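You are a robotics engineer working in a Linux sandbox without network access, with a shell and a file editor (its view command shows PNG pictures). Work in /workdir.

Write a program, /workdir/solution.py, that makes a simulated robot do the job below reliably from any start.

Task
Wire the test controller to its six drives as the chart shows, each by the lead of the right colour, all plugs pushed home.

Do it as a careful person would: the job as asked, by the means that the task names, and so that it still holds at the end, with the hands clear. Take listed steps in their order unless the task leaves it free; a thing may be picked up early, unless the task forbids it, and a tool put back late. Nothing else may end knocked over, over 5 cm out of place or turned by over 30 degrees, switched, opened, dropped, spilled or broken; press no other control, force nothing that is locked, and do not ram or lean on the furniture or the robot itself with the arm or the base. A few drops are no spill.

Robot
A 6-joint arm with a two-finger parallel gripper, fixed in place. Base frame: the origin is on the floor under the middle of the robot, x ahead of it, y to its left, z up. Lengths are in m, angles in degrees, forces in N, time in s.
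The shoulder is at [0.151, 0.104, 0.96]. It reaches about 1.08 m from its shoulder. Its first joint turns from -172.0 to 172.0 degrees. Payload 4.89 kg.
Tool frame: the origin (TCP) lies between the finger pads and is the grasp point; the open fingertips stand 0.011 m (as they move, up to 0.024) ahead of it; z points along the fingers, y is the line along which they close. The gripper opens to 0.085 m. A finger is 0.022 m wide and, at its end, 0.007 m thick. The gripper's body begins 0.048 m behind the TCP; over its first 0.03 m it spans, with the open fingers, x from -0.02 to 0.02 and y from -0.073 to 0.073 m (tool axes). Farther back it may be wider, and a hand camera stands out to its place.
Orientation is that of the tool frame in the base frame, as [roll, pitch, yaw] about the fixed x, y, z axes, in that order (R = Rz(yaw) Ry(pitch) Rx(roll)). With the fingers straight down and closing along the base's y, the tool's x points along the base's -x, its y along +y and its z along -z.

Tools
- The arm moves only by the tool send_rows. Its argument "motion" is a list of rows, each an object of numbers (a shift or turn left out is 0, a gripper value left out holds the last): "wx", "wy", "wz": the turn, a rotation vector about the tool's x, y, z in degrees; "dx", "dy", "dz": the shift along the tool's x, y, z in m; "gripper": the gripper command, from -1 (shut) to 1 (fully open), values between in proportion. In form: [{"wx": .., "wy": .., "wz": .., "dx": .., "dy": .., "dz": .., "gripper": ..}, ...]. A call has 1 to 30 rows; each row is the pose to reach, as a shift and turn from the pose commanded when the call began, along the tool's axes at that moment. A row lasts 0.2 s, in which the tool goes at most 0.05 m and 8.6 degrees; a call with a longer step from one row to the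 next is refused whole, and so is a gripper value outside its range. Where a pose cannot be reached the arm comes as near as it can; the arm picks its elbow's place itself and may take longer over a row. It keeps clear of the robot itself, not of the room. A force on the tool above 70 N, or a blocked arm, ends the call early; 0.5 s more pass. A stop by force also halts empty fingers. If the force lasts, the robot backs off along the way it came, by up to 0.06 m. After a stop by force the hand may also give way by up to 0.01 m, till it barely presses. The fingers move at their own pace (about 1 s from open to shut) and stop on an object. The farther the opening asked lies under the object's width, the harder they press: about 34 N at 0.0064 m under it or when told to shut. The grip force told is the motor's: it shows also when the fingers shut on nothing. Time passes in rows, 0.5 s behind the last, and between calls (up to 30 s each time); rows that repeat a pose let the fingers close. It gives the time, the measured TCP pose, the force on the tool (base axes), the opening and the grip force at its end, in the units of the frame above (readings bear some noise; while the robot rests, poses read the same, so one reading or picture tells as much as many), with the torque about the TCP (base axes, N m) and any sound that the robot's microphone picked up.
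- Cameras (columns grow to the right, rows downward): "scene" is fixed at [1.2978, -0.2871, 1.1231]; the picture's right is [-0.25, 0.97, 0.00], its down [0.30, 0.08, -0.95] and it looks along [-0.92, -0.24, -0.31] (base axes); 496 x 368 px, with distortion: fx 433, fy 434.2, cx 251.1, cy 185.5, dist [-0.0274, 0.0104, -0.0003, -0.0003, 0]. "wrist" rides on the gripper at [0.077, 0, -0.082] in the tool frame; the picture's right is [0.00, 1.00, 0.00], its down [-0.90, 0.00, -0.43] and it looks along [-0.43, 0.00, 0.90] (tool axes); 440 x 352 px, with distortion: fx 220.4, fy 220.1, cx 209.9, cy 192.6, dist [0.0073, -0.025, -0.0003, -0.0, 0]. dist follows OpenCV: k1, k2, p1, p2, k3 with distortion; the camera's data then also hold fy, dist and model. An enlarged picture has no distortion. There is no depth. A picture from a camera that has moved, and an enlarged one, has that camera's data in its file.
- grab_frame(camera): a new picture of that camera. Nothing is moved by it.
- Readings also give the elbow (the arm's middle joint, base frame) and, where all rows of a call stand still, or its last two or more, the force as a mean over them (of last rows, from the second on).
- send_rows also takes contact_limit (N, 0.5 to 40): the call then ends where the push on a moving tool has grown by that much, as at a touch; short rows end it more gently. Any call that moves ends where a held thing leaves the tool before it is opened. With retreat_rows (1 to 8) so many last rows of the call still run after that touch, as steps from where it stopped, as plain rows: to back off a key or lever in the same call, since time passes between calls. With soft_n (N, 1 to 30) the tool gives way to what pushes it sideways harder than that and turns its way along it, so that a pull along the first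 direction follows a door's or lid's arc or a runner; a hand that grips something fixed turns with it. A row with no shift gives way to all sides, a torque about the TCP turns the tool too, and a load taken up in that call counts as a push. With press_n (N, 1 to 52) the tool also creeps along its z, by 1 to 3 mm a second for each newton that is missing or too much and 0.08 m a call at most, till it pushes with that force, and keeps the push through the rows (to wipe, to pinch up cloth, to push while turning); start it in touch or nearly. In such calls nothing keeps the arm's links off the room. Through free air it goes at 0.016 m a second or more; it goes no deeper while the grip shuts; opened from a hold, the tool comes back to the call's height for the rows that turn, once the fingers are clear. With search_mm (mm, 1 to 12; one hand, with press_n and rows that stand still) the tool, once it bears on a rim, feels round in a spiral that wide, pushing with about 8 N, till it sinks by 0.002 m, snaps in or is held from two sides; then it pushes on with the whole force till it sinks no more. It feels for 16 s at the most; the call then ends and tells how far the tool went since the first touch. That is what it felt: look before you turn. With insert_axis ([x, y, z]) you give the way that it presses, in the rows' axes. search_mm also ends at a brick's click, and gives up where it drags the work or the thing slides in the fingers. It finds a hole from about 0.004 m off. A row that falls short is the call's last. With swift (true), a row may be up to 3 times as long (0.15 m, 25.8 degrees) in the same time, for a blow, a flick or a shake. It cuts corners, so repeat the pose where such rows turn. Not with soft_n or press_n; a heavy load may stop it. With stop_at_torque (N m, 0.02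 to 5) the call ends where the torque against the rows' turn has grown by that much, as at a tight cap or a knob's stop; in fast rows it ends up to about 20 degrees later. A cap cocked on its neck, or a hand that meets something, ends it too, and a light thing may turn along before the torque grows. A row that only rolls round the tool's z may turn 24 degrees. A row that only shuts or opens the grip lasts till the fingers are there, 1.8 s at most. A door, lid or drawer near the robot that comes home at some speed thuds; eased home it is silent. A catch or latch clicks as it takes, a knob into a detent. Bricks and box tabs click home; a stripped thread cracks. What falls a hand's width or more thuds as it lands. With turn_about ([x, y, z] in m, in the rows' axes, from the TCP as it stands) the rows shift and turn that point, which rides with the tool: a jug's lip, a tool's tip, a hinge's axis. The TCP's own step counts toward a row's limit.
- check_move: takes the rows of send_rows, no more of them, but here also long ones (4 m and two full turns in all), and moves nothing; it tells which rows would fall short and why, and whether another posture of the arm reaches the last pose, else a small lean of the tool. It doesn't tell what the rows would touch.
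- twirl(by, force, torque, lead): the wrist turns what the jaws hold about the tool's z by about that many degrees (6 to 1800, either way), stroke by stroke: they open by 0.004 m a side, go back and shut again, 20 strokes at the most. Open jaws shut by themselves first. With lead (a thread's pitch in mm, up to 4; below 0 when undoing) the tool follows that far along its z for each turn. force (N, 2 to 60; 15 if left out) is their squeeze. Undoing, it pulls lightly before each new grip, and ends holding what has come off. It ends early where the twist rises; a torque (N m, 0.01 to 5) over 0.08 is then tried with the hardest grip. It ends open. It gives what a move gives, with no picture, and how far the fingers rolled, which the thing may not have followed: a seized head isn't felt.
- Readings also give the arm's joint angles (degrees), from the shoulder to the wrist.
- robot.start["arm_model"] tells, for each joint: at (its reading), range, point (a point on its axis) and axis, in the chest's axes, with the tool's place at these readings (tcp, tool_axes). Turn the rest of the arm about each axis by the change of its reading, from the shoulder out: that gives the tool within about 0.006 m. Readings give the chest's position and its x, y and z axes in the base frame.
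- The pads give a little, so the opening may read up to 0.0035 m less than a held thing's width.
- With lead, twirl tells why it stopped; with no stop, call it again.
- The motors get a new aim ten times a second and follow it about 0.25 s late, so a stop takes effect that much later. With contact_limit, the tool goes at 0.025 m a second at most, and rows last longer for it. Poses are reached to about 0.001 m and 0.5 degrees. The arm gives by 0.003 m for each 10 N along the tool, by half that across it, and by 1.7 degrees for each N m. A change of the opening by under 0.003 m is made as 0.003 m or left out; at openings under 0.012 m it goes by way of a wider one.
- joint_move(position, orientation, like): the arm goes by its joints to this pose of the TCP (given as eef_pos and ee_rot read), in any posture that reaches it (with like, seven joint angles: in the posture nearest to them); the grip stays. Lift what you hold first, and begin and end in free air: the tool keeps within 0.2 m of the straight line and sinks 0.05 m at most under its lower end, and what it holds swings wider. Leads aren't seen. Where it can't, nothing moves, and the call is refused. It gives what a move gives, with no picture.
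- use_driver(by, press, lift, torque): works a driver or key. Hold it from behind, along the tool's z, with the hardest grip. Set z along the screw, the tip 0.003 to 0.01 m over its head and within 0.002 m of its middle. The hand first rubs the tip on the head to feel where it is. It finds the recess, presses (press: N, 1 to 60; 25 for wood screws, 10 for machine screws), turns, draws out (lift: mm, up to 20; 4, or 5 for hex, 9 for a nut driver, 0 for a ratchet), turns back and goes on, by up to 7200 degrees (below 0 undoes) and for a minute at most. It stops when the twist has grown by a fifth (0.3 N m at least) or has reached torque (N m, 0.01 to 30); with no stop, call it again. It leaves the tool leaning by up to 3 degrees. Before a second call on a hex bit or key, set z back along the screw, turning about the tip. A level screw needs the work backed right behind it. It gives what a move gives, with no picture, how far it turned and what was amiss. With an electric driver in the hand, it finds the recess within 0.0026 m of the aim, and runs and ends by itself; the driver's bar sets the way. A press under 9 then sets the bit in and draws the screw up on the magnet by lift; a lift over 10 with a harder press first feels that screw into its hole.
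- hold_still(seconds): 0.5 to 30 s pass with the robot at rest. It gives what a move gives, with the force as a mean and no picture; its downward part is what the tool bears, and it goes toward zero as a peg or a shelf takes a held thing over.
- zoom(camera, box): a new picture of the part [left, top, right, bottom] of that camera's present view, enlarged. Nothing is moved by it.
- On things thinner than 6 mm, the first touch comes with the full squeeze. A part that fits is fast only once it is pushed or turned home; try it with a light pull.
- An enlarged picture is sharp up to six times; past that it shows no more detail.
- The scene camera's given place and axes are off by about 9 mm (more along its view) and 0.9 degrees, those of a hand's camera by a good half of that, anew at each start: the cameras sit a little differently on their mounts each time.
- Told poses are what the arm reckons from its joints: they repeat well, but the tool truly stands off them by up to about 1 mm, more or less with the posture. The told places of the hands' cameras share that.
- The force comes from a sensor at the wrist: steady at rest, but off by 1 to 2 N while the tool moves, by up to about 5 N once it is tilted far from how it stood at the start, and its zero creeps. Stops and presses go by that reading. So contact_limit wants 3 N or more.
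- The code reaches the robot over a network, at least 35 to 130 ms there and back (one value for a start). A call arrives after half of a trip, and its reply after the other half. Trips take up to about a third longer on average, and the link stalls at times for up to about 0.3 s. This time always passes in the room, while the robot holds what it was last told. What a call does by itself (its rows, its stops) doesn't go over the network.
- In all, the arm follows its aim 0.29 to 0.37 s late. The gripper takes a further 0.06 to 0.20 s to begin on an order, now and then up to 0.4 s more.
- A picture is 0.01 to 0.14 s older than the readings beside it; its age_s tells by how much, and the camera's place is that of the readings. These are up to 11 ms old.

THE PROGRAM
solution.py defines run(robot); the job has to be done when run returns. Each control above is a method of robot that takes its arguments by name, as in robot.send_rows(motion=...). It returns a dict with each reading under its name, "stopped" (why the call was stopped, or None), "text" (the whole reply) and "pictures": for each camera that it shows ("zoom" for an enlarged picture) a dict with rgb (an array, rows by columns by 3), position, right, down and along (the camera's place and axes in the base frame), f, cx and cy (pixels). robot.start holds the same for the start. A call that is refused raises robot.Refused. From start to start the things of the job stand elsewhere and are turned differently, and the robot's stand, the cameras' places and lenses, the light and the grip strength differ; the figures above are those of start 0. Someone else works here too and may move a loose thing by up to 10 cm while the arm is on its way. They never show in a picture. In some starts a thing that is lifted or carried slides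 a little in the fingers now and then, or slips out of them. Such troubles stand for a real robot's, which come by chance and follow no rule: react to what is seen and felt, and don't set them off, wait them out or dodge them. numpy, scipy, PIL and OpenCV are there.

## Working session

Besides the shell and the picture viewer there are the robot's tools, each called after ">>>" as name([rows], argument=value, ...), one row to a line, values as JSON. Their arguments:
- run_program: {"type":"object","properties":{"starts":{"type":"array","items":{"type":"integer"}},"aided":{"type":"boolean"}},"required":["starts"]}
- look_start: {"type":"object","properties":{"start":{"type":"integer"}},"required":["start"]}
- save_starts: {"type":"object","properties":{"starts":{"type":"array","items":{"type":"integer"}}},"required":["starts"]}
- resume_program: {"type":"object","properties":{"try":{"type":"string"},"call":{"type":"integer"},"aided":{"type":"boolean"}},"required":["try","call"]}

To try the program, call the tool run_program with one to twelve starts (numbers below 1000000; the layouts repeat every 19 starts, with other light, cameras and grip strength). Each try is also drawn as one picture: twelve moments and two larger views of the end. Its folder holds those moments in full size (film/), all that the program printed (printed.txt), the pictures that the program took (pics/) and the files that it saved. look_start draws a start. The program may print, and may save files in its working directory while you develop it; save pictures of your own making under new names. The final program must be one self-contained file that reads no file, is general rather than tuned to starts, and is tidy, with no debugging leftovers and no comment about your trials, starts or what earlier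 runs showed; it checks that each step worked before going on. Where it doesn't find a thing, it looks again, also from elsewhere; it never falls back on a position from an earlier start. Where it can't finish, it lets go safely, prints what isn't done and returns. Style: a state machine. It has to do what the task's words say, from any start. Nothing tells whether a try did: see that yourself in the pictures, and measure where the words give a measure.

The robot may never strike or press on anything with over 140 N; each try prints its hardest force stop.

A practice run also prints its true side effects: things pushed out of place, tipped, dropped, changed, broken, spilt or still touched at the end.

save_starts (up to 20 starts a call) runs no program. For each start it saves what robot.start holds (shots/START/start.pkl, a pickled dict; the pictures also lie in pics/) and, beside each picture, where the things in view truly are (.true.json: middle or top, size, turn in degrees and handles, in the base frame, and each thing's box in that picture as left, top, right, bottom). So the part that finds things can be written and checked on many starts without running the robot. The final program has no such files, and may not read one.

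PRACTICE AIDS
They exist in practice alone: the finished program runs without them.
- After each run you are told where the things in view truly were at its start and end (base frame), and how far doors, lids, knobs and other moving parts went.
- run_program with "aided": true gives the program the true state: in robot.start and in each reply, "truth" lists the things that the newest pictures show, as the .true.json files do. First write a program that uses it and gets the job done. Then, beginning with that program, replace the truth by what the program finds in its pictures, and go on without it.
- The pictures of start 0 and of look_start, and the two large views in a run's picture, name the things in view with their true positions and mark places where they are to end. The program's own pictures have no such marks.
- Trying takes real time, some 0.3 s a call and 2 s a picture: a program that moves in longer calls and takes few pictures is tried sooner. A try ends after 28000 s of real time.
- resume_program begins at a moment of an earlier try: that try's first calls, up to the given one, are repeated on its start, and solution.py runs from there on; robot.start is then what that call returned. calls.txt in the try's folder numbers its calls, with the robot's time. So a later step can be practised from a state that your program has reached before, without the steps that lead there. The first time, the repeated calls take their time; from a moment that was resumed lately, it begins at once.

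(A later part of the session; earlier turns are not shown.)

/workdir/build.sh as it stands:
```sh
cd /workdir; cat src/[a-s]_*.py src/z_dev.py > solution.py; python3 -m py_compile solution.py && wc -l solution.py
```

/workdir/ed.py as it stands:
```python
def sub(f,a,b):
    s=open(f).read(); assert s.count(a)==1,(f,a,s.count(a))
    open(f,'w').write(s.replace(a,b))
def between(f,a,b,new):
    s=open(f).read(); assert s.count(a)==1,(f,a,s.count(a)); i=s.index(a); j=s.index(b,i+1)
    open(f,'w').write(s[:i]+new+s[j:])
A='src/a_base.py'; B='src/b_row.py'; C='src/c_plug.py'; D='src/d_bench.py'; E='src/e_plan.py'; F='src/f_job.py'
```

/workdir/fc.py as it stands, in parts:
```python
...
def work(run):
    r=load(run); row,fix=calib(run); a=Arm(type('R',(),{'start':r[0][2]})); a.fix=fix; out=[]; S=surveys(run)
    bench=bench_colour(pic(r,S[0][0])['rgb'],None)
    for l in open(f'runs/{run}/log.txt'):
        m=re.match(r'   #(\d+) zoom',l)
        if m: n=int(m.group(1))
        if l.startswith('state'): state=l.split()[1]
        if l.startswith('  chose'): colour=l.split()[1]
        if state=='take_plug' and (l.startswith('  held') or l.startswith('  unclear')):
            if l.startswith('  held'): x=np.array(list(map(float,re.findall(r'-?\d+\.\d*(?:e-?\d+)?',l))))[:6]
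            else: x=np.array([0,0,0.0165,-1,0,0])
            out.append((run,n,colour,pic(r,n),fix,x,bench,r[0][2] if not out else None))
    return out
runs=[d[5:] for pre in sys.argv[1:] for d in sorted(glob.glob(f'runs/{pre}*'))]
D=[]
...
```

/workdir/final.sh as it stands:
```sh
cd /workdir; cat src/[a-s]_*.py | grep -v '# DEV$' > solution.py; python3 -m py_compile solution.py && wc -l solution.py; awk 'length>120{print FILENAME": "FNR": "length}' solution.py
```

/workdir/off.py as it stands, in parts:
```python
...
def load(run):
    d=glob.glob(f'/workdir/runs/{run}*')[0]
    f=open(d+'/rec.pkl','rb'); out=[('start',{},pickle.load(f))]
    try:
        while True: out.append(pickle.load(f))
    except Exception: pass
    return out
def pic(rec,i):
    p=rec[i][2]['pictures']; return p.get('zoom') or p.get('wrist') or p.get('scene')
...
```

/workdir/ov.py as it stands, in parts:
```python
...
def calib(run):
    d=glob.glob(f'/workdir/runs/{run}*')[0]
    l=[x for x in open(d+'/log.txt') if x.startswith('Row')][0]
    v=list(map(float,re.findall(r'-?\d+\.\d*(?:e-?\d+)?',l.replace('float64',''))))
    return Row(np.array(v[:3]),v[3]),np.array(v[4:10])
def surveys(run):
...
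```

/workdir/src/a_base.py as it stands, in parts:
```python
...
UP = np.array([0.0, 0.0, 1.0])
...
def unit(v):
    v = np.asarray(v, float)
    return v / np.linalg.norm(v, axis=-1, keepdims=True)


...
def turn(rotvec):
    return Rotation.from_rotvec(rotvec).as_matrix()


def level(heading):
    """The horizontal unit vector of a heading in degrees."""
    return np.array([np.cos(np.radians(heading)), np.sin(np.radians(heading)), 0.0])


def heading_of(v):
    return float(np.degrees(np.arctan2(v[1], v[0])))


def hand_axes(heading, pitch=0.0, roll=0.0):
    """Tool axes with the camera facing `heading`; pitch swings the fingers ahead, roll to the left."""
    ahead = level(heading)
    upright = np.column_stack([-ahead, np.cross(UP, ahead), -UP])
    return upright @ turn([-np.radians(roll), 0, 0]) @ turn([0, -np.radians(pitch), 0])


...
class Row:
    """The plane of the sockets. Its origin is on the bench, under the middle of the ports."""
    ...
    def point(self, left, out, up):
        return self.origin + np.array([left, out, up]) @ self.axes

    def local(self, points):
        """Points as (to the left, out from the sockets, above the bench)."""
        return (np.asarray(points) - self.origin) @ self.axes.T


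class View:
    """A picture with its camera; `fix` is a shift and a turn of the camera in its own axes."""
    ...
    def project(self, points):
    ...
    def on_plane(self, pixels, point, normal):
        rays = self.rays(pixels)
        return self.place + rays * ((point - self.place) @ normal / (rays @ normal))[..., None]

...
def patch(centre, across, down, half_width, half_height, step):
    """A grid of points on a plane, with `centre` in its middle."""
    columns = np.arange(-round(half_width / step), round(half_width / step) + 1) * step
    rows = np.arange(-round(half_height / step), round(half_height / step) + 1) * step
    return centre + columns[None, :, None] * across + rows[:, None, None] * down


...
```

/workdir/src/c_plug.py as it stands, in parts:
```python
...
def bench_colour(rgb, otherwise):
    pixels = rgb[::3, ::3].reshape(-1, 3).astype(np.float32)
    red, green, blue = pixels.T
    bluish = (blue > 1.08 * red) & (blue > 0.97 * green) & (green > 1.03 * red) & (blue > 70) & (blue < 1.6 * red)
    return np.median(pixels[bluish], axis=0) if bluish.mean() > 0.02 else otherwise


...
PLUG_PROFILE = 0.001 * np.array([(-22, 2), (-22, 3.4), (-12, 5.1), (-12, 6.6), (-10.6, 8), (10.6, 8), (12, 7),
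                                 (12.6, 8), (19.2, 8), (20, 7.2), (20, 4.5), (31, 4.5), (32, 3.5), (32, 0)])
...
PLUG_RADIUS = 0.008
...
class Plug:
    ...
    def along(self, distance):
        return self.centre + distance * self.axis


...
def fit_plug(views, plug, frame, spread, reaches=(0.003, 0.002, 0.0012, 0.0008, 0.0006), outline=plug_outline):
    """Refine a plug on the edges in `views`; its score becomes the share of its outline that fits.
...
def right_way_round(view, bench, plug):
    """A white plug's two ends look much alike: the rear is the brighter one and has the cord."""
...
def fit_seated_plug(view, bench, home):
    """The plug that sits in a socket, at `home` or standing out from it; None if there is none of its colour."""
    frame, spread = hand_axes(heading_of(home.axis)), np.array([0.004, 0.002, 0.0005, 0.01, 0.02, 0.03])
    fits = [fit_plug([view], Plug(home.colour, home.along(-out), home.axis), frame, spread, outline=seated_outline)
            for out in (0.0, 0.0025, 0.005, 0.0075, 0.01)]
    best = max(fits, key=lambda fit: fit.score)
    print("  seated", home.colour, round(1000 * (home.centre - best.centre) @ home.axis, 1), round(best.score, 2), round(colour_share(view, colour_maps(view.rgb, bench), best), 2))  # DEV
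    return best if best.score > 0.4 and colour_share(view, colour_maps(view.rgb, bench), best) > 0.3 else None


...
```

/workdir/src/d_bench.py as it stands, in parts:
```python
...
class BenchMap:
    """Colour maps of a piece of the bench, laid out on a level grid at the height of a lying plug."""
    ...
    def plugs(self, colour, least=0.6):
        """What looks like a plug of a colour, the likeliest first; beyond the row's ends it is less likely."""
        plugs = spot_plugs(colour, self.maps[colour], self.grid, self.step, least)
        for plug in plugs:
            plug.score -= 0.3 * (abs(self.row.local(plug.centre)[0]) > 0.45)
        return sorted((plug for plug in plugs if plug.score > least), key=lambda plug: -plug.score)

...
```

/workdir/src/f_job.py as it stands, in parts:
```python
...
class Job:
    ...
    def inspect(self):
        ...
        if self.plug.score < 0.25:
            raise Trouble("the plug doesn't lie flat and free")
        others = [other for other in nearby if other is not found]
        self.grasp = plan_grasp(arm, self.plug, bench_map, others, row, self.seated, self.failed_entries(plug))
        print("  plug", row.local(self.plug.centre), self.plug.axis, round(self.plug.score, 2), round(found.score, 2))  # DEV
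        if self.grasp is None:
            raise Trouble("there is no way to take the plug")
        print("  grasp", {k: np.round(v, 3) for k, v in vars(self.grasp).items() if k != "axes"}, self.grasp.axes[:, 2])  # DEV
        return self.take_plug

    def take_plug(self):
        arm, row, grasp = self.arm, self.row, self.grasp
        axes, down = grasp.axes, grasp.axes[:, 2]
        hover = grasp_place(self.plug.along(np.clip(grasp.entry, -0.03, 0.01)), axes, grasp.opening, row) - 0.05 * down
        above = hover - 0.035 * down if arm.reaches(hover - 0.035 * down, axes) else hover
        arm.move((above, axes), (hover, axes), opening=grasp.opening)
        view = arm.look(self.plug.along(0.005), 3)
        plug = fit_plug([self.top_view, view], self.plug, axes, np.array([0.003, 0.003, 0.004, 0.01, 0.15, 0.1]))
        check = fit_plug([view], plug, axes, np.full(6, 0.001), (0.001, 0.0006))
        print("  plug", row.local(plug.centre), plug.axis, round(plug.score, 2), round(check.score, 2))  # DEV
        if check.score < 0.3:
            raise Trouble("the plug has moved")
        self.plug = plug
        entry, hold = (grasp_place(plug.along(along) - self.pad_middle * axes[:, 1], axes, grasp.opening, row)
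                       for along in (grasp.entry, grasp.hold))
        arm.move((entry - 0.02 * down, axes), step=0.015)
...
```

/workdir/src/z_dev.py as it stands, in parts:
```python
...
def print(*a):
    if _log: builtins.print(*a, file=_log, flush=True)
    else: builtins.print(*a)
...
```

```bash
cd /workdir && cat > lp.py <<'EOF'
"""collect (top view, hover view, spotted plug) of every inspect"""
from ov import *
from multiprocessing import Pool
def nums(l): return np.array(list(map(float,re.findall(r'-?\d+\.\d*(?:e-?\d+)?',l.replace('float64','')))))
def work(run):
    r=load(run); row,fix=calib(run); out=[]; S=surveys(run)
    bench=bench_colour(pic(r,S[0][0])['rgb'],None); cur=None; state=''
    for l in open(f'runs/{run}/log.txt'):
        m=re.match(r'   #(\d+) zoom',l)
        if m: n=int(m.group(1))
        if l.startswith('state'): state=l.split()[1]
        if l.startswith('  chose'):
            colour=l.split()[1]; loose='[' in l.split('->')[0] and 'standing' not in l and 'anew' not in l
            spot=nums(l)[:3] if loose else None; cur=None
        if state=='inspect' and m and loose:
            cur=dict(run=run,n=n,colour=colour,spot=row.point(*spot),top=pic(r,n),fix=fix,row=(row.origin,row.heading),bench=bench); out.append(cur)
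        if state=='take_plug' and m and cur is not None:
            cur['held' if 'hover' in cur else 'hover']=pic(r,n)
        if state=='take_plug' and cur is not None and l.startswith('  plug'): cur['old']=nums(l)
        if state=='take_plug' and cur is not None and l.startswith('  unclear'): cur['unclear']=True
        if state=='take_plug' and cur is not None and l.startswith('  held'): cur['heldpose']=nums(l)
    return out
runs=[d[5:] for pre in sys.argv[1:] for d in sorted(glob.glob(f'runs/{pre}*'))]
with Pool(2) as p: D=[x for o in p.imap(work,runs) for x in o]
pickle.dump(D,open('tmp/lp.pkl','wb')); print(len(D))
EOF
python3 lp.py 018 019 020 021 022 024
cat > e2.py <<'EOF'
from ed import *
between(C,'def fit_lying_plug(','def right_way_round(','''def propped_up(view, plug, slope):
    """A plug that is seen at the same place, but rests on one end while its cord holds up the other."""
    axis = np.cos(slope) * level(heading_of(plug.axis)) + np.sin(slope) * UP
    rise = np.max(PLUG_PROFILE @ [-np.sin(slope), np.cos(slope)]) - PLUG_RADIUS
    return Plug(plug.colour, view.on_plane(view.project(plug.centre), plug.centre + rise * UP, UP), axis)


def fit_lying_plug(view, plug):
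    """Refine a plug that was spotted; if it fits badly, it is also sought a little turned, shifted or propped up."""
    frame, spread = hand_axes(heading_of(plug.axis)), np.array([0.004, 0.004, 0.003, 0.01, 0.1, 0.15])
    best, most = None, -np.inf
    for slope, shift, angle in product((0, -0.3, 0.3, -0.6), (0, -0.003, 0.003), (0, -0.14, 0.14)):
        start = propped_up(view, Plug(plug.colour, plug.along(shift), turn(angle * UP) @ plug.axis), slope)
        found = fit_plug([view], start, frame, spread)
        merit = found.score - 0.08 * (slope != 0)
        if merit > most:
            best, most = found, merit
        if best.score > 0.75:
            break
    return best


''')
EOF
python3 e2.py
cat > lp2.py <<'EOF'
from ov import *
from multiprocessing import Pool
import time
D=pickle.load(open('tmp/lp.pkl','rb'))
def work(i):
    d=D[i]; row=Row(*d['row']); top=View(d['top'],d['fix'])
    grid=patch(d['spot'],row.left,row.inward,0.05,0.05,0.001)
    bm=BenchMap([top],grid,0.001,row,[],d['bench']); al=bm.plugs(d['colour'],0.5)
    if not al: return None
    f=min(al,key=lambda o:np.linalg.norm(o.centre-d['spot'])); t=time.time()
    p=fit_lying_plug(top,f)
    if d['colour']=='white': p=right_way_round(top,d['bench'],p)
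    t=time.time()-t; res=[i,p.score,np.degrees(np.arcsin(p.axis[2])),t]
    if 'hover' in d:
        v=View(d['hover'],d['fix']); axes=hand_axes(heading_of(p.axis))
        q=fit_plug([top,v],p,axes,np.array([0.003,0.003,0.004,0.01,0.15,0.1])); c=fit_plug([v],q,axes,np.full(6,0.001),(0.001,0.0006))
        res+=[q.score,c.score,np.degrees(np.arcsin(q.axis[2])),row.local(q.centre)[2]*1000]
    return res
sel=[i for i,d in enumerate(D) if 'old' not in d or d['old'][7]<0.8 or d['old'][6]<0.78 or d.get('unclear')]
with Pool(2) as p: R=p.map(work,sel)
for r in R:
    if r is None: continue
    d=D[r[0]]; o=d.get('old')
    if abs(r[2])>8 or o is None or abs(o[7]-r[5])>0.1 or o[7]<0.6:
        print(r[0],d['run'][:3],d['run'][9:],d['n'],d['colour'],'top %.2f slope %.0f t%.1f'%tuple(r[1:4]),'' if len(r)<5 else 'two %.2f chk %.2f slope %.0f h %.1f'%tuple(r[4:]),'' if o is None else '| old %.2f %.2f slope %.0f'%(o[6],o[7],np.degrees(np.arcsin(o[5]))),'UNCLEAR' if d.get('unclear') else '')
print(len(sel))
EOF
time python3 lp2.py
```

```text
901
107 018 321 94 white top 0.87 slope -1 t0.0 two 0.83 chk 0.78 slope 2 h 10.0 | old 0.66 0.66 slope -1 
142 019 401 60 white top 0.84 slope -16 t0.1 two 0.87 chk 0.96 slope -12 h 17.5 | old 0.74 0.69 slope -8 
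147 019 401 155 purple top 0.84 slope -15 t0.1 two 0.86 chk 0.89 slope -13 h 12.2 | old 0.77 0.72 slope -8 
156 019 401 323 red top 0.88 slope 1 t0.0 two 0.52 chk 0.18 slope 1 h 6.9 | old 0.52 0.19 slope 1 
165 019 402 134 orange top 0.34 slope -17 t0.3 two 0.30 chk 0.31 slope -17 h 12.6 | old 0.24 0.24 slope 1 
172 019 402 265 orange top 0.27 slope -1 t0.3 two 0.27 chk 0.26 slope 0 h 7.6 | old 0.28 0.27 slope 1 
188 019 403 292 orange top 0.89 slope -15 t0.1 two 0.89 chk 0.86 slope -15 h 13.7 | old 0.79 0.77 slope -9 
214 019 410 226 green top 0.31 slope 0 t0.3 two 0.27 chk 0.21 slope 3 h 7.6 | old 0.29 0.29 slope 1 
250 020 496 60 white top 0.68 slope 0 t0.3 two 0.60 chk 0.44 slope 2 h 12.4 | old 0.60 0.44 slope 2 
263 020 501 109 yellow top 0.90 slope -16 t0.1 two 0.90 chk 0.96 slope -12 h 16.3 | old 0.81 0.78 slope -9 
273 020 501 375 orange top 0.83 slope 1 t0.0   
275 020 501 439 orange top 0.91 slope -1 t0.0   
276 020 501 446 orange top 0.88 slope -0 t0.0   
277 020 501 453 orange top 0.90 slope -0 t0.0   
457 021 614 203 white top 0.85 slope -19 t0.1 two 0.81 chk 0.93 slope -15 h 14.1 | old 0.81 0.79 slope -10 
465 021 618 60 white top 0.71 slope -18 t0.3 two 0.61 chk 0.54 slope -17 h 13.6 | old 0.56 0.56 slope -6 
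502 021 620 196 orange top 0.23 slope -1 t0.3   
513 021 624 77 white top 0.73 slope -32 t0.3 two 0.57 chk 0.48 slope -32 h 21.2 | old 0.57 0.47 slope -3 
528 021 625 93 white top 0.81 slope -19 t0.1 two 0.89 chk 0.93 slope -17 h 13.5 | old 0.65 0.62 slope -10 
556 022 705 59 white top 0.76 slope -14 t0.2 two 0.86 chk 0.97 slope -6 h 16.4 | old 0.57 0.43 slope -6 
560 022 705 146 red top 0.83 slope -18 t0.1 two 0.63 chk 0.93 slope -12 h 11.8 | old 0.60 0.69 slope -10 
666 022 718 60 yellow top 0.84 slope -18 t0.1 two 0.85 chk 0.92 slope -18 h 13.7 | old 0.74 0.62 slope -7 
694 022 720 345 white top 0.76 slope -3 t0.3   
695 022 720 351 white top 0.90 slope -17 t0.4   
696 022 720 365 white top 0.89 slope -17 t0.4   
697 022 720 379 white top 0.75 slope -4 t0.6   
698 022 720 393 white top 0.89 slope -17 t0.4   
699 022 720 407 white top 0.80 slope -5 t0.3   
738 024 801 224 orange top 0.26 slope -0 t0.3   
741 024 801 275 orange top 0.26 slope 0 t0.3   
785 024 807 205 white top 0.89 slope -19 t0.1 two 0.85 chk 0.94 slope -14 h 14.1 | old 0.75 0.72 slope -7 
810 024 809 121 purple top 0.87 slope -18 t0.1 two 0.85 chk 0.93 slope -14 h 15.9 | old 0.77 0.67 slope -9 
811 024 809 134 purple top 0.87 slope -17 t0.1 two 0.84 chk 0.88 slope -15 h 15.8 | old 0.60 0.59 slope -7 
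820 024 809 328 orange top 0.87 slope -0 t0.0 two 0.67 chk 0.52 slope 1 h 8.8 | old 0.66 0.52 slope 1 
823 024 810 37 orange top 0.80 slope 0 t0.0 two 0.46 chk 0.13 slope 0 h 7.7 | old 0.45 0.13 slope 0 
838 024 810 343 green top 0.77 slope -34 t0.2 two 0.81 chk 0.84 slope -35 h 20.5 | old 0.44 0.38 slope -8 UNCLEAR
839 024 810 359 green top 0.78 slope -40 t0.3 two 0.64 chk 0.51 slope -42 h 19.7 | old 0.35 0.25 slope -2 
840 024 810 368 green top 0.74 slope -40 t0.3 two 0.58 chk 0.39 slope -42 h 19.6 | old 0.32 0.28 slope -1 
842 024 810 421 green top 0.78 slope -34 t0.2 two 0.83 chk 0.87 slope -35 h 22.3 | old 0.41 0.33 slope -5 UNCLEAR
843 024 810 437 green top 0.78 slope -38 t0.2 two 0.85 chk 0.90 slope -41 h 22.9 | old 0.31 0.34 slope -3 UNCLEAR
844 024 810 454 green top 0.79 slope -34 t0.2 two 0.81 chk 0.84 slope -35 h 21.1 | old 0.41 0.35 slope -8 UNCLEAR
845 024 810 470 green top 0.84 slope -20 t0.1 two 0.82 chk 0.88 slope -19 h 14.6 | old 0.64 0.49 slope -6 
849 024 814 77 white top 0.88 slope -20 t0.1 two 0.62 chk 0.97 slope -17 h 15.0 | old 0.53 0.59 slope -4 
862 024 815 62 white top 0.79 slope -18 t0.1 two 0.80 chk 0.89 slope -14 h 14.1 | old 0.76 0.76 slope -9 
878 024 828 118 purple top 0.87 slope -19 t0.1 two 0.86 chk 0.89 slope -14 h 12.4 | old 0.80 0.72 slope -7 
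113
real	0m11.710s
user	0m21.515s
sys	0m0.662s
```

```bash
cd /workdir && cat > lp3.py <<'EOF'
from ov import *
from multiprocessing import Pool
D=pickle.load(open('tmp/lp.pkl','rb'))
def fl(view,plug,sp,slopes,pen):
    frame, spread = hand_axes(heading_of(plug.axis)), np.array([0.004, 0.004, 0.003, 0.01, sp, 0.15])
    best, most = None, -np.inf
    for slope, shift, angle in product(slopes, (0, -0.003, 0.003), (0, -0.14, 0.14)):
        start = propped_up(view, Plug(plug.colour, plug.along(shift), turn(angle * UP) @ plug.axis), slope)
        found = fit_plug([view], start, frame, spread)
        merit = found.score - pen * (slope != 0)
        if merit > most: best, most = found, merit
        if best.score > 0.78: break
    return best
V=[(0.1,(0,),0,0.15),(0.1,(0,-.3,.3,-.6),0.08,0.15),(0.1,(0,-.3,.3,-.6),0.04,0.3),(0.3,(0,-.3,.3,-.6),0.04,0.3),(0.2,(0,-.25,.25,-.5,.5,-.7),0.04,0.3)]
def work(i):
    d=D[i]; row=Row(*d['row']); top=View(d['top'],d['fix'])
    grid=patch(d['spot'],row.left,row.inward,0.05,0.05,0.001)
    bm=BenchMap([top],grid,0.001,row,[],d['bench']); al=bm.plugs(d['colour'],0.5)
    if not al or 'hover' not in d: return None
    f=min(al,key=lambda o:np.linalg.norm(o.centre-d['spot'])); v=View(d['hover'],d['fix']); out=[]
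    for sp,sl,pen,sp2 in V:
        p=fl(top,f,sp,sl,pen)
        if d['colour']=='white' and p.axis@d['old'][3:6]<0:
            m=p.along(0.004); p=fl(top,Plug('white',2*m-p.centre-(2*m-p.centre-f.centre)[2]*UP,-level(heading_of(p.axis))),sp,sl,pen)
        axes=hand_axes(heading_of(p.axis))
        q=fit_plug([top,v],p,axes,np.array([0.003,0.003,0.004,0.01,sp2,0.1])); c=fit_plug([v],q,axes,np.full(6,0.001),(0.001,0.0006))
        out.append([p.score,np.degrees(np.arcsin(p.axis[2])),q.score,c.score,np.degrees(np.arcsin(q.axis[2])),row.local(q.centre)[2]*1000])
    return i,np.array(out)
with Pool(2) as p: R=[r for r in p.map(work,range(len(D))) if r]
pickle.dump(R,open('tmp/lp3.pkl','wb'))
A=np.array([r[1] for r in R]); flat=(A[:,0,2]>0.84)&(abs(A[:,0,4])<3)
print(len(A),flat.sum())
for k in range(len(V)):
    print(V[k],'mean two %.3f chk %.3f'%(A[:,k,2].mean(),A[:,k,3].mean()),'chk<.7',(A[:,k,3]<0.7).sum(),'flat: top slope sd %.2f max %.1f, two slope sd %.2f max %.1f'%(A[flat,k,1].std(),abs(A[flat,k,1]).max(),A[flat,k,4].std(),abs(A[flat,k,4]).max()))
for i,a in R:
    if a[:,3].min()<0.7 or abs(a[:,1]).max()>12:
        d=D[i]; print(i,d['run'][9:],d['n'],d['colour'][:3],' | '.join('%.2f %3.0f %.2f %.2f %3.0f %2.0f'%tuple(x) for x in a))
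EOF
time python3 lp3.py
```

```text
887 643
(0.1, (0,), 0, 0.15) mean two 0.861 chk 0.918 chk<.7 28 flat: top slope sd 0.63 max 3.5, two slope sd 0.60 max 3.0
(0.1, (0, -0.3, 0.3, -0.6), 0.08, 0.15) mean two 0.865 chk 0.926 chk<.7 15 flat: top slope sd 0.63 max 3.5, two slope sd 0.60 max 3.0
(0.1, (0, -0.3, 0.3, -0.6), 0.04, 0.3) mean two 0.866 chk 0.926 chk<.7 14 flat: top slope sd 1.06 max 17.1, two slope sd 0.61 max 3.2
(0.3, (0, -0.3, 0.3, -0.6), 0.04, 0.3) mean two 0.862 chk 0.918 chk<.7 36 flat: top slope sd 3.23 max 12.1, two slope sd 1.16 max 9.7
(0.2, (0, -0.25, 0.25, -0.5, 0.5, -0.7), 0.04, 0.3) mean two 0.864 chk 0.923 chk<.7 24 flat: top slope sd 1.71 max 18.5, two slope sd 0.81 max 7.0
21 308 157 yel 0.79  -1 0.68 0.78  -1  8 | 0.79  -1 0.68 0.78  -1  8 | 0.79  -1 0.68 0.78  -1  8 | 0.77  -9 0.58 0.47  -8  6 | 0.79  -1 0.68 0.78  -1  8
33 309 74 whi 0.83  -3 0.90 0.95  -5 10 | 0.83  -3 0.90 0.95  -5 10 | 0.83  -3 0.90 0.96  -5 10 | 0.85 -13 0.91 0.97  -6 10 | 0.82  -5 0.91 0.94  -6 10
50 310 119 gre 0.82   0 0.85 0.91  -1  8 | 0.82   0 0.85 0.91  -1  8 | 0.82   0 0.85 0.92  -1  8 | 0.86  -3 0.74 0.59  -4  5 | 0.85   2 0.85 0.92  -1  8
54 310 196 whi 0.59  -1 0.83 0.80 -10 12 | 0.88 -20 0.86 0.92 -15 13 | 0.88 -20 0.88 0.90 -14 13 | 0.81  -8 0.87 0.90 -14 13 | 0.88 -19 0.88 0.90 -14 13
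70 312 235 pur 0.88  -0 0.83 0.89  -1  9 | 0.88  -0 0.83 0.89  -1  9 | 0.88  -0 0.83 0.90  -1  9 | 0.82  -8 0.68 0.61  -9  7 | 0.81  -3 0.83 0.90  -1  9
107 321 94 whi 0.67   0 0.65 0.66  -1  9 | 0.67   0 0.65 0.66  -1  9 | 0.67   0 0.70 0.71  -6 10 | 0.73  -3 0.71 0.72  -7 11 | 0.73  -2 0.71 0.71  -6 11
110 321 174 gre 0.85   0 0.80 0.93  -1  8 | 0.85   0 0.80 0.93  -1  8 | 0.85   0 0.81 0.94  -1  8 | 0.80  -9 0.62 0.52  -8  6 | 0.86  -1 0.79 0.94  -1  8
111 321 195 gre 0.82  -0 0.67 0.88   0  8 | 0.82  -0 0.67 0.88   0  8 | 0.82  -0 0.69 0.89   0  8 | 0.86  -2 0.67 0.57  -4  6 | 0.86  -2 0.66 0.62  -4  6
121 321 398 whi 0.73  -1 0.81 0.93  -6 11 | 0.84 -12 0.81 0.93  -7 12 | 0.84 -12 0.82 0.93  -7 12 | 0.79  -8 0.82 0.93  -7 12 | 0.80  -8 0.82 0.93  -7 12
122 321 421 whi 0.78  -1 0.66 0.90  -1  8 | 0.78  -1 0.66 0.90  -1  8 | 0.78  -1 0.66 0.90  -1  8 | 0.79  -9 0.62 0.74  -5  7 | 0.81  -5 0.63 0.68  -8  7
123 321 460 whi 0.78  -1 0.83 0.86  -4 10 | 0.78  -1 0.83 0.86  -4 10 | 0.83 -17 0.84 0.96  -7 10 | 0.89  -3 0.83 0.88  -5 10 | 0.78  -2 0.82 0.88  -5 10
138 399 259 whi 0.73   1 0.91 0.96   3 15 | 0.73   1 0.91 0.96   3 15 | 0.78 -14 0.90 0.97   2 15 | 0.78 -12 0.90 0.97   2 15 | 0.78 -18 0.80 0.81  -4 16
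142 401 60 whi 0.49   0 0.74 0.69  -8 15 | 0.84 -16 0.87 0.96 -12 17 | 0.84 -16 0.84 0.88 -11 17 | 0.82 -15 0.84 0.88 -11 17 | 0.80 -19 0.83 0.95 -14 19
147 401 155 pur 0.61  -0 0.77 0.73  -8 11 | 0.84 -15 0.86 0.89 -13 12 | 0.84 -15 0.85 0.87 -13 12 | 0.84  -9 0.85 0.86 -13 12 | 0.84  -9 0.85 0.86 -13 12
154 401 289 gre 0.79   1 0.85 0.91  -1  8 | 0.79   1 0.85 0.91  -1  8 | 0.79   1 0.85 0.91  -1  8 | 0.83  -4 0.71 0.65  -7  6 | 0.83  -3 0.72 0.63  -7  6
156 401 323 red 0.88   1 0.52 0.18   1  7 | 0.88   1 0.52 0.18   1  7 | 0.88   1 0.52 0.17   1  7 | 0.87   1 0.52 0.19   1  7 | 0.87   1 0.52 0.19   1  7
165 402 134 ora 0.25  -0 0.24 0.23   1  8 | 0.34 -17 0.30 0.31 -17 13 | 0.34 -17 0.29 0.29 -14 12 | 0.36 -18 0.30 0.30 -16 12 | 0.34 -15 0.30 0.25 -13 13
172 402 265 ora 0.27  -1 0.27 0.26   0  8 | 0.27  -1 0.27 0.26   0  8 | 0.35 -17 0.26 0.24 -14 14 | 0.35 -16 0.44 0.44 -13 13 | 0.34 -38 0.27 0.21 -41 22
188 403 292 ora 0.62  -0 0.79 0.77  -9 12 | 0.89 -15 0.89 0.86 -15 14 | 0.89 -15 0.89 0.86 -15 14 | 0.82 -12 0.88 0.86 -15 14 | 0.80 -10 0.88 0.86 -15 14
206 410 60 whi 0.77  -3 0.85 0.85 -10 12 | 0.85 -18 0.87 0.97 -12 12 | 0.85 -18 0.89 0.98 -12 12 | 0.84 -14 0.89 0.98 -12 12 | 0.93  -7 0.89 0.97 -12 12
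214 410 226 gre 0.31   0 0.27 0.21   3  8 | 0.31   0 0.27 0.21   3  8 | 0.37 -34 0.27 0.15 -30 22 | 0.38  23 0.31 0.25  23 10 | 0.38 -28 0.28 0.20 -23 18
250 496 60 whi 0.68   0 0.60 0.44   2 12 | 0.68   0 0.60 0.44   2 12 | 0.68   0 0.60 0.58 -10 11 | 0.72   2 0.70 0.74  -2 15 | 0.80   3 0.81 0.93   3 16
263 501 109 yel 0.64  -2 0.81 0.78  -9 14 | 0.90 -16 0.90 0.96 -12 16 | 0.90 -16 0.90 0.97 -12 16 | 0.91 -16 0.91 0.98 -12 16 | 0.90 -15 0.91 0.98 -12 16
266 501 183 gre 0.81   1 0.89 0.92  -1  8 | 0.81   1 0.89 0.92  -1  8 | 0.81   1 0.89 0.92  -1  8 | 0.83  -8 0.72 0.68  -7  6 | 0.85  -3 0.72 0.70  -6  6
288 502 200 whi 0.78  -1 0.86 0.95   0  8 | 0.78  -1 0.86 0.95   0  8 | 0.82 -17 0.84 0.93  -2  8 | 0.84  -9 0.86 0.95   0  8 | 0.82 -16 0.87 0.93  -1  8
295 505 58 whi 0.87  -0 0.87 0.89  -1  8 | 0.87  -0 0.87 0.89  -1  8 | 0.87  -0 0.87 0.89  -1  8 | 0.81 -10 0.68 0.61  -9  7 | 0.87  -1 0.88 0.89  -1  8
302 505 200 gre 0.82   0 0.86 0.90  -0  8 | 0.82   0 0.86 0.90  -0  8 | 0.82   0 0.86 0.90  -0  8 | 0.81  -9 0.72 0.66  -7  6 | 0.83  -3 0.70 0.62  -7  5
338 509 101 gre 0.76  -0 0.81 0.91   0  7 | 0.76  -0 0.81 0.91   0  7 | 0.76  -0 0.81 0.90   0  8 | 0.79  -9 0.72 0.69 -10  6 | 0.76   2 0.81 0.90   1  7
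341 509 159 whi 0.79   0 0.85 0.88   0  8 | 0.79   0 0.85 0.88   0  8 | 0.79   0 0.84 0.86   1  8 | 0.80 -11 0.67 0.66  -7  7 | 0.79  -1 0.83 0.85   1  8
345 509 239 pur 0.86   1 0.79 0.93   1  8 | 0.86   1 0.79 0.93   1  8 | 0.86   1 0.78 0.93   0  8 | 0.86  -4 0.64 0.68  -7  6 | 0.83   0 0.80 0.94   0  8
361 510 274 gre 0.84   0 0.88 0.95  -0  8 | 0.84   0 0.88 0.95  -0  8 | 0.84   0 0.88 0.94  -1  8 | 0.80 -10 0.74 0.63  -8  6 | 0.85   1 0.88 0.94  -0  8
376 511 298 gre 0.78   2 0.91 0.98   5  9 | 0.78   2 0.91 0.98   5  9 | 0.78   2 0.91 0.98   5  9 | 0.86  -4 0.73 0.66  -3  7 | 0.84  -3 0.76 0.67  -3  7
414 609 203 red 0.84   1 0.86 0.91  -1  8 | 0.84   1 0.86 0.91  -1  8 | 0.84   1 0.86 0.90  -1  8 | 0.84  -0 0.86 0.90  -1  8 | 0.86  -3 0.74 0.70  -4  7
422 612 78 whi 0.58  -2 0.87 0.95  -4 15 | 0.77 -15 0.82 0.90  -6 16 | 0.77 -15 0.82 0.92  -6 16 | 0.78 -13 0.82 0.91  -6 16 | 0.77 -12 0.83 0.92  -6 16
457 614 203 whi 0.65  -2 0.81 0.79 -10 12 | 0.85 -19 0.81 0.93 -15 14 | 0.85 -19 0.82 0.93 -14 14 | 0.85 -19 0.82 0.93 -14 14 | 0.85 -19 0.83 0.92 -14 14
465 618 60 whi 0.52  -2 0.60 0.56  -7  9 | 0.71 -18 0.61 0.54 -17 14 | 0.71 -18 0.61 0.54 -16 14 | 0.70   2 0.67 0.53  -5 14 | 0.77 -26 0.58 0.51 -24 19
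477 619 21 gre 0.78  -1 0.87 0.92  -1  8 | 0.78  -1 0.87 0.92  -1  8 | 0.78  -1 0.87 0.93  -1  8 | 0.81  -3 0.67 0.58  -4  5 | 0.82  -3 0.66 0.58  -4  5
513 624 77 whi 0.57   2 0.57 0.47  -3 12 | 0.73 -32 0.57 0.48 -32 21 | 0.73 -32 0.61 0.51 -33 23 | 0.80  -8 0.66 0.60  -8 16 | 0.80  -9 0.65 0.58  -7 16
515 624 122 pur 0.74  -3 0.89 0.87  -4 16 | 0.89 -14 0.89 0.95  -7 16 | 0.89 -14 0.92 0.94  -6 16 | 0.80  -6 0.92 0.92  -5 16 | 0.81  -5 0.91 0.92  -5 16
528 625 93 whi 0.68  -1 0.72 0.68 -12 11 | 0.81 -19 0.89 0.93 -17 14 | 0.81 -19 0.89 0.93 -17 14 | 0.81 -11 0.88 0.93 -16 13 | 0.80  -9 0.88 0.92 -16 13
533 625 199 yel 0.83  -1 0.88 0.94  -1  8 | 0.83  -1 0.88 0.94  -1  8 | 0.83  -1 0.88 0.94  -1  8 | 0.79 -12 0.88 0.94  -1  8 | 0.83  -1 0.88 0.94  -1  8
554 705 21 gre 0.78  -0 0.73 0.92  -1  8 | 0.78  -0 0.73 0.92  -1  8 | 0.78  -0 0.72 0.92  -1  8 | 0.82  -2 0.55 0.51  -2  4 | 0.81  -2 0.55 0.52  -2  4
556 705 59 whi 0.56  -0 0.44 0.42  -4  7 | 0.76 -14 0.86 0.97  -6 16 | 0.76 -14 0.87 0.97  -6 16 | 0.83 -10 0.88 0.93  -5 16 | 0.80  -9 0.88 0.97  -5 16
560 705 146 red 0.67  -3 0.59 0.70 -10 11 | 0.83 -18 0.63 0.93 -12 12 | 0.83 -18 0.63 0.92 -12 12 | 0.88  -8 0.63 0.92 -12 12 | 0.87  -7 0.63 0.92 -12 12
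612 712 106 gre 0.82  -2 0.73 0.61  -2  5 | 0.82  -2 0.73 0.61  -2  5 | 0.82  -2 0.73 0.61  -2  5 | 0.81  -3 0.73 0.61  -2  5 | 0.81  -3 0.73 0.61  -2  5
653 717 43 red 0.69  -1 0.75 0.88  -4 11 | 0.69  -1 0.75 0.88  -4 11 | 0.76 -17 0.77 0.89  -5 12 | 0.75  -8 0.76 0.89  -5 12 | 0.75  -7 0.75 0.89  -5 12
659 717 177 whi 0.62  -3 0.89 0.88 -10 13 | 0.89 -20 0.87 0.94 -14 14 | 0.89 -20 0.91 0.95 -13 13 | 0.81  -8 0.92 0.96 -13 13 | 0.81  -8 0.92 0.96 -13 13
666 718 60 yel 0.56   0 0.75 0.66  -8 11 | 0.84 -18 0.85 0.92 -18 14 | 0.84 -18 0.85 0.92 -18 14 | 0.83  -8 0.86 0.87 -17 13 | 0.84  -7 0.86 0.88 -17 13
677 718 284 ora 0.73  -1 0.73 0.84  -1  8 | 0.73  -1 0.73 0.84  -1  8 | 0.73  -1 0.73 0.84  -1  8 | 0.71 -13 0.65 0.63 -10 10 | 0.73  -4 0.76 0.83  -1  8
684 720 126 gre 0.84  -0 0.88 0.95  -1  8 | 0.84  -0 0.88 0.95  -1  8 | 0.84  -0 0.87 0.95  -1  8 | 0.79  -9 0.69 0.63  -8  7 | 0.79  -0 0.88 0.95  -1  8
687 720 187 red 0.82  -0 0.84 0.98  -1  9 | 0.82  -0 0.84 0.98  -1  9 | 0.82  -0 0.84 0.98  -1  9 | 0.80 -10 0.64 0.67  -9  7 | 0.80  -9 0.65 0.71  -6  8
689 720 229 gre 0.80  -1 0.82 0.94  -0  8 | 0.80  -1 0.82 0.94  -0  8 | 0.80  -1 0.82 0.94  -0  8 | 0.79   4 0.82 0.94  -0  8 | 0.83  -2 0.74 0.67  -6  6
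736 801 181 gre 0.78   0 0.88 0.94  -0  8 | 0.78   0 0.88 0.94  -0  8 | 0.78   0 0.88 0.94  -0  8 | 0.85  -9 0.71 0.63  -8  6 | 0.83  -1 0.88 0.94  -0  8
755 802 184 red 0.83   0 0.80 0.87   0  7 | 0.83   0 0.80 0.87   0  7 | 0.83   0 0.81 0.87   0  7 | 0.89  -4 0.78 0.67  -6  5 | 0.86  -7 0.79 0.87   0  7
757 802 226 yel 0.82  -0 0.86 0.96  -1  8 | 0.82  -0 0.86 0.96  -1  8 | 0.82  -0 0.86 0.96  -1  8 | 0.84 -11 0.69 0.64 -10  7 | 0.75  -4 0.86 0.96  -1  8
771 804 201 whi 0.73  -2 0.83 0.82 -11 12 | 0.87 -19 0.85 0.88 -13 13 | 0.87 -19 0.86 0.89 -12 12 | 0.92  -8 0.85 0.89 -12 12 | 0.92  -7 0.85 0.89 -12 12
785 807 205 whi 0.62  -2 0.73 0.70  -9 11 | 0.89 -19 0.85 0.94 -14 14 | 0.89 -19 0.86 0.95 -14 14 | 0.79 -14 0.88 0.94 -13 14 | 0.87  -8 0.88 0.95 -13 14
793 808 59 whi 0.83  -3 0.86 0.86  -9 11 | 0.83  -3 0.86 0.86  -9 11 | 0.83  -3 0.87 0.90 -10 11 | 0.82 -12 0.86 0.90 -10 11 | 0.89  -6 0.86 0.90 -10 11
810 809 121 pur 0.70  -2 0.78 0.67  -9 13 | 0.87 -18 0.85 0.93 -14 16 | 0.87 -18 0.85 0.93 -14 16 | 0.87 -18 0.85 0.93 -14 16 | 0.90 -17 0.85 0.93 -14 16
811 809 134 pur 0.66  -0 0.59 0.59  -7 11 | 0.87 -17 0.84 0.88 -15 16 | 0.87 -17 0.83 0.88 -14 16 | 0.90 -18 0.82 0.88 -15 16 | 0.90 -17 0.83 0.89 -14 16
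820 809 328 ora 0.87  -0 0.67 0.52   1  9 | 0.87  -0 0.67 0.52   1  9 | 0.87  -0 0.64 0.50   0  9 | 0.87  -0 0.64 0.48  -0  8 | 0.87  -0 0.64 0.50   0  9
823 810 37 ora 0.80   0 0.46 0.13   0  8 | 0.80   0 0.46 0.13   0  8 | 0.80   0 0.47 0.10  -7  8 | 0.81  -9 0.46 0.11  -9  9 | 0.79   4 0.46 0.14   1  7
826 810 85 ora 0.79  -1 0.77 0.95   3 11 | 0.79  -1 0.77 0.95   3 11 | 0.79  -1 0.64 0.72  -1 11 | 0.81  -5 0.65 0.68  -2 10 | 0.83  -3 0.78 0.95   3 11
837 810 327 gre 0.65   0 0.60 0.67  -1  3 | 0.65   0 0.60 0.67  -1  3 | 0.65   0 0.59 0.64  -2  3 | 0.76  11 0.65 0.63  11  6 | 0.73  10 0.64 0.63  12  6
838 810 343 gre 0.45  -0 0.43 0.38  -8  7 | 0.78 -34 0.81 0.83 -35 21 | 0.78 -34 0.81 0.83 -35 21 | 0.78 -34 0.81 0.83 -35 21 | 0.79 -33 0.81 0.84 -35 20
839 810 359 gre 0.41   1 0.35 0.27  -2  6 | 0.78 -40 0.64 0.51 -42 20 | 0.78 -40 0.65 0.51 -42 20 | 0.82 -43 0.78 0.82 -45 24 | 0.78 -40 0.64 0.51 -42 20
840 810 368 gre 0.42   1 0.32 0.28  -1  6 | 0.74 -40 0.58 0.39 -42 20 | 0.74 -40 0.57 0.38 -43 20 | 0.78 -43 0.83 0.88 -45 25 | 0.78 -44 0.83 0.88 -45 25
841 810 400 gre 0.68   4 0.67 0.66   9  7 | 0.68   4 0.67 0.66   9  7 | 0.68   4 0.68 0.66  10  8 | 0.72   9 0.73 0.77  13 10 | 0.74   8 0.74 0.78  13 10
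842 810 421 gre 0.45  -1 0.40 0.33  -5  8 | 0.78 -34 0.83 0.87 -35 22 | 0.78 -34 0.83 0.87 -35 22 | 0.78 -34 0.83 0.87 -35 22 | 0.82 -32 0.67 0.67 -37 19
843 810 437 gre 0.45   0 0.32 0.35  -3  7 | 0.79 -38 0.85 0.90 -41 23 | 0.79 -38 0.85 0.90 -41 23 | 0.85 -40 0.83 0.90 -41 23 | 0.82 -41 0.84 0.90 -41 23
844 810 454 gre 0.44  -1 0.42 0.35  -8  7 | 0.79 -34 0.81 0.84 -35 21 | 0.79 -34 0.81 0.84 -35 21 | 0.79 -34 0.81 0.84 -35 21 | 0.79 -33 0.81 0.86 -35 21
845 810 470 gre 0.71  -2 0.64 0.49  -6 11 | 0.84 -20 0.82 0.88 -19 15 | 0.84 -20 0.82 0.87 -19 15 | 0.81  -9 0.82 0.87 -19 15 | 0.82  -8 0.82 0.86 -19 15
849 814 77 whi 0.62  -3 0.52 0.59  -4 11 | 0.88 -20 0.62 0.97 -17 15 | 0.88 -20 0.62 0.96 -17 15 | 0.88 -21 0.62 0.97 -17 15 | 0.90 -20 0.62 0.96 -16 15
860 815 21 gre 0.76   0 0.78 0.86  -0  8 | 0.76   0 0.78 0.86  -0  8 | 0.76   0 0.78 0.88  -0  8 | 0.80  -3 0.65 0.81  -3  7 | 0.83  -2 0.60 0.66  -7  6
862 815 62 whi 0.54  -2 0.76 0.76  -9 12 | 0.79 -18 0.80 0.89 -14 14 | 0.79 -18 0.81 0.88 -13 14 | 0.81 -19 0.81 0.88 -13 14 | 0.82 -18 0.81 0.87 -13 13
866 815 148 pur 0.84  -2 0.85 0.83  -7 11 | 0.84  -2 0.85 0.83  -7 11 | 0.84  -2 0.90 0.92  -8 11 | 0.80 -10 0.71 0.62 -12  9 | 0.84  -2 0.90 0.92  -8 11
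871 815 254 gre 0.80   0 0.84 0.88  -1  9 | 0.80   0 0.84 0.88  -1  9 | 0.80   0 0.84 0.89  -1  9 | 0.84  -9 0.73 0.65  -9  7 | 0.82   0 0.84 0.88  -1  9
878 828 118 pur 0.65  -2 0.80 0.72  -7 11 | 0.87 -19 0.86 0.89 -14 12 | 0.87 -19 0.86 0.89 -14 12 | 0.88  -8 0.87 0.91 -14 12 | 0.80  -5 0.87 0.92 -14 12
880 828 163 red 0.84  -1 0.82 0.89  -1  8 | 0.84  -1 0.82 0.89  -1  8 | 0.84  -1 0.82 0.89  -1  8 | 0.87  -4 0.74 0.69  -7  7 | 0.86  -3 0.73 0.69  -7  7
real	2m44.736s
user	4m58.519s
sys	0m2.226s
```

```bash
cd /workdir && cat > e3.py <<'EOF'
from ed import *
between(C,'def fit_lying_plug(','def right_way_round(','''def first_good_fit(views, starts, frame, spread):
    """The first of the starts that leads to a good fit, or else the best; a later one has to be clearly better."""
    best = None
    for start in starts:
        found = fit_plug(views, start, frame, spread)
        if best is None or found.score > best.score + 0.08 * (abs(found.axis[2] - best.axis[2]) > 0.15):
            best = found
        if best.score > 0.75:
            break
    return best


def fit_lying_plug(view, plug):
    """Refine a plug that was spotted; if it fits badly, it is also sought a little turned, shifted or propped up."""
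    starts = (propped_up(view, Plug(plug.colour, plug.along(shift), turn(angle * UP) @ plug.axis), slope)
              for slope, shift, angle in product((0, -0.3, 0.3, -0.6), (0, -0.003, 0.003), (0, -0.14, 0.14)))
    spread = np.array([0.004, 0.004, 0.003, 0.01, 0.1, 0.15])
    return first_good_fit([view], starts, hand_axes(heading_of(plug.axis)), spread)


def refit_plug(first_view, view, plug, hand):
    """Refine a plug with a second view, which tells how high it lies and how it slopes."""
    sight = unit(first_view.place - plug.centre)
    starts = (Plug(plug.colour, plug.centre + rise * sight, turn(pitch * hand[:, 1]) @ plug.axis)
              for pitch, rise in product((0, 0.25, -0.25), (0, 0.004, 0.008, -0.004)))
    return first_good_fit([first_view, view], starts, hand, np.array([0.003, 0.003, 0.004, 0.01, 0.15, 0.1]))


''')
sub(F,"plug = fit_plug([self.top_view, view], self.plug, axes, np.array([0.003, 0.003, 0.004, 0.01, 0.15, 0.1]))","plug = refit_plug(self.top_view, view, self.plug, axes)")
EOF
python3 e3.py
cat > lp4.py <<'EOF'
from ov import *
from multiprocessing import Pool
D=pickle.load(open('tmp/lp.pkl','rb')); OLD=dict(pickle.load(open('tmp/lp3.pkl','rb')))
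def work(i):
    d=D[i]; row=Row(*d['row']); top=View(d['top'],d['fix'])
    grid=patch(d['spot'],row.left,row.inward,0.05,0.05,0.001)
    bm=BenchMap([top],grid,0.001,row,[],d['bench']); al=bm.plugs(d['colour'],0.5)
    f=min(al,key=lambda o:np.linalg.norm(o.centre-d['spot'])); v=View(d['hover'],d['fix'])
    p=fit_lying_plug(top,f)
    if d['colour']=='white': p=right_way_round(top,d['bench'],p)
    axes=hand_axes(heading_of(p.axis))
    q=refit_plug(top,v,p,axes); c=fit_plug([v],q,axes,np.full(6,0.001),(0.001,0.0006))
    return [p.score,np.degrees(np.arcsin(p.axis[2])),q.score,c.score,np.degrees(np.arcsin(q.axis[2])),row.local(q.centre)[2]*1000,q.axis@d['old'][3:6]]
with Pool(2) as p: R=p.map(work,list(OLD))
A=np.array(R); print(A[:,2].mean(),A[:,3].mean(),(A[:,3]<0.7).sum())
for i,a in zip(OLD,A):
    o=OLD[i][1]
    if a[3]<0.7 or abs(a[4]-o[4])>4 or abs(a[5]-o[5])>1.5 or a[6]<0.7:
        d=D[i]; print(i,d['run'][9:],d['n'],d['colour'][:3],'%.2f %3.0f %.2f %.2f %3.0f %2.0f'%tuple(o),'| %.2f %3.0f %.2f %.2f %3.0f %2.0f %.1f'%tuple(a))
EOF
time python3 lp4.py
```

```text
0.8678812958202514 0.9290691776512046 5
107 321 94 whi 0.67   0 0.65 0.66  -1  9 | 0.87  -1 0.83 0.78   2 10 -1.0
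156 401 323 red 0.88   1 0.52 0.18   1  7 | 0.88   1 0.54 0.21  -0  8 1.0
165 402 134 ora 0.34 -17 0.30 0.31 -17 13 | 0.34 -17 0.31 0.28 -18 18 0.9
172 402 265 ora 0.27  -1 0.27 0.26   0  8 | 0.27  -1 0.28 0.25  -0 16 1.0
214 410 226 gre 0.31   0 0.27 0.21   3  8 | 0.31   0 0.27 0.21   3  8 1.0
250 496 60 whi 0.68   0 0.60 0.44   2 12 | 0.68   0 0.92 0.94   3 17 1.0
465 618 60 whi 0.71 -18 0.61 0.54 -17 14 | 0.71 -18 0.77 0.75   1 15 1.0
513 624 77 whi 0.73 -32 0.57 0.48 -32 21 | 0.70 -17 0.84 0.92   3 18 1.0
612 712 106 gre 0.82  -2 0.73 0.61  -2  5 | 0.82  -2 0.86 0.90  -1  8 1.0
820 809 328 ora 0.87  -0 0.67 0.52   1  9 | 0.87  -0 0.76 0.99   2 12 1.0
823 810 37 ora 0.80   0 0.46 0.13   0  8 | 0.80   0 0.47 0.10  -1  5 1.0
829 810 149 pur 0.83  -4 0.74 0.89  -2  8 | 0.83  -4 0.79 0.91  -3 11 1.0
837 810 327 gre 0.65   0 0.60 0.67  -1  3 | 0.65   0 0.75 0.86  15 10 1.0
839 810 359 gre 0.78 -40 0.64 0.51 -42 20 | 0.78 -40 0.81 0.80 -45 24 0.7
840 810 368 gre 0.74 -40 0.58 0.39 -42 20 | 0.74 -40 0.83 0.88 -45 25 0.7
841 810 400 gre 0.68   4 0.67 0.66   9  7 | 0.68   4 0.76 0.78  13 10 1.0
real	1m5.697s
user	1m59.825s
sys	0m3.022s
```

```bash
cd /workdir && mkdir -p bak/v23 && cp src/*.py bak/v23/ && bash final.sh && bash build.sh
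```

```text
1974 solution.py
2047 solution.py
```

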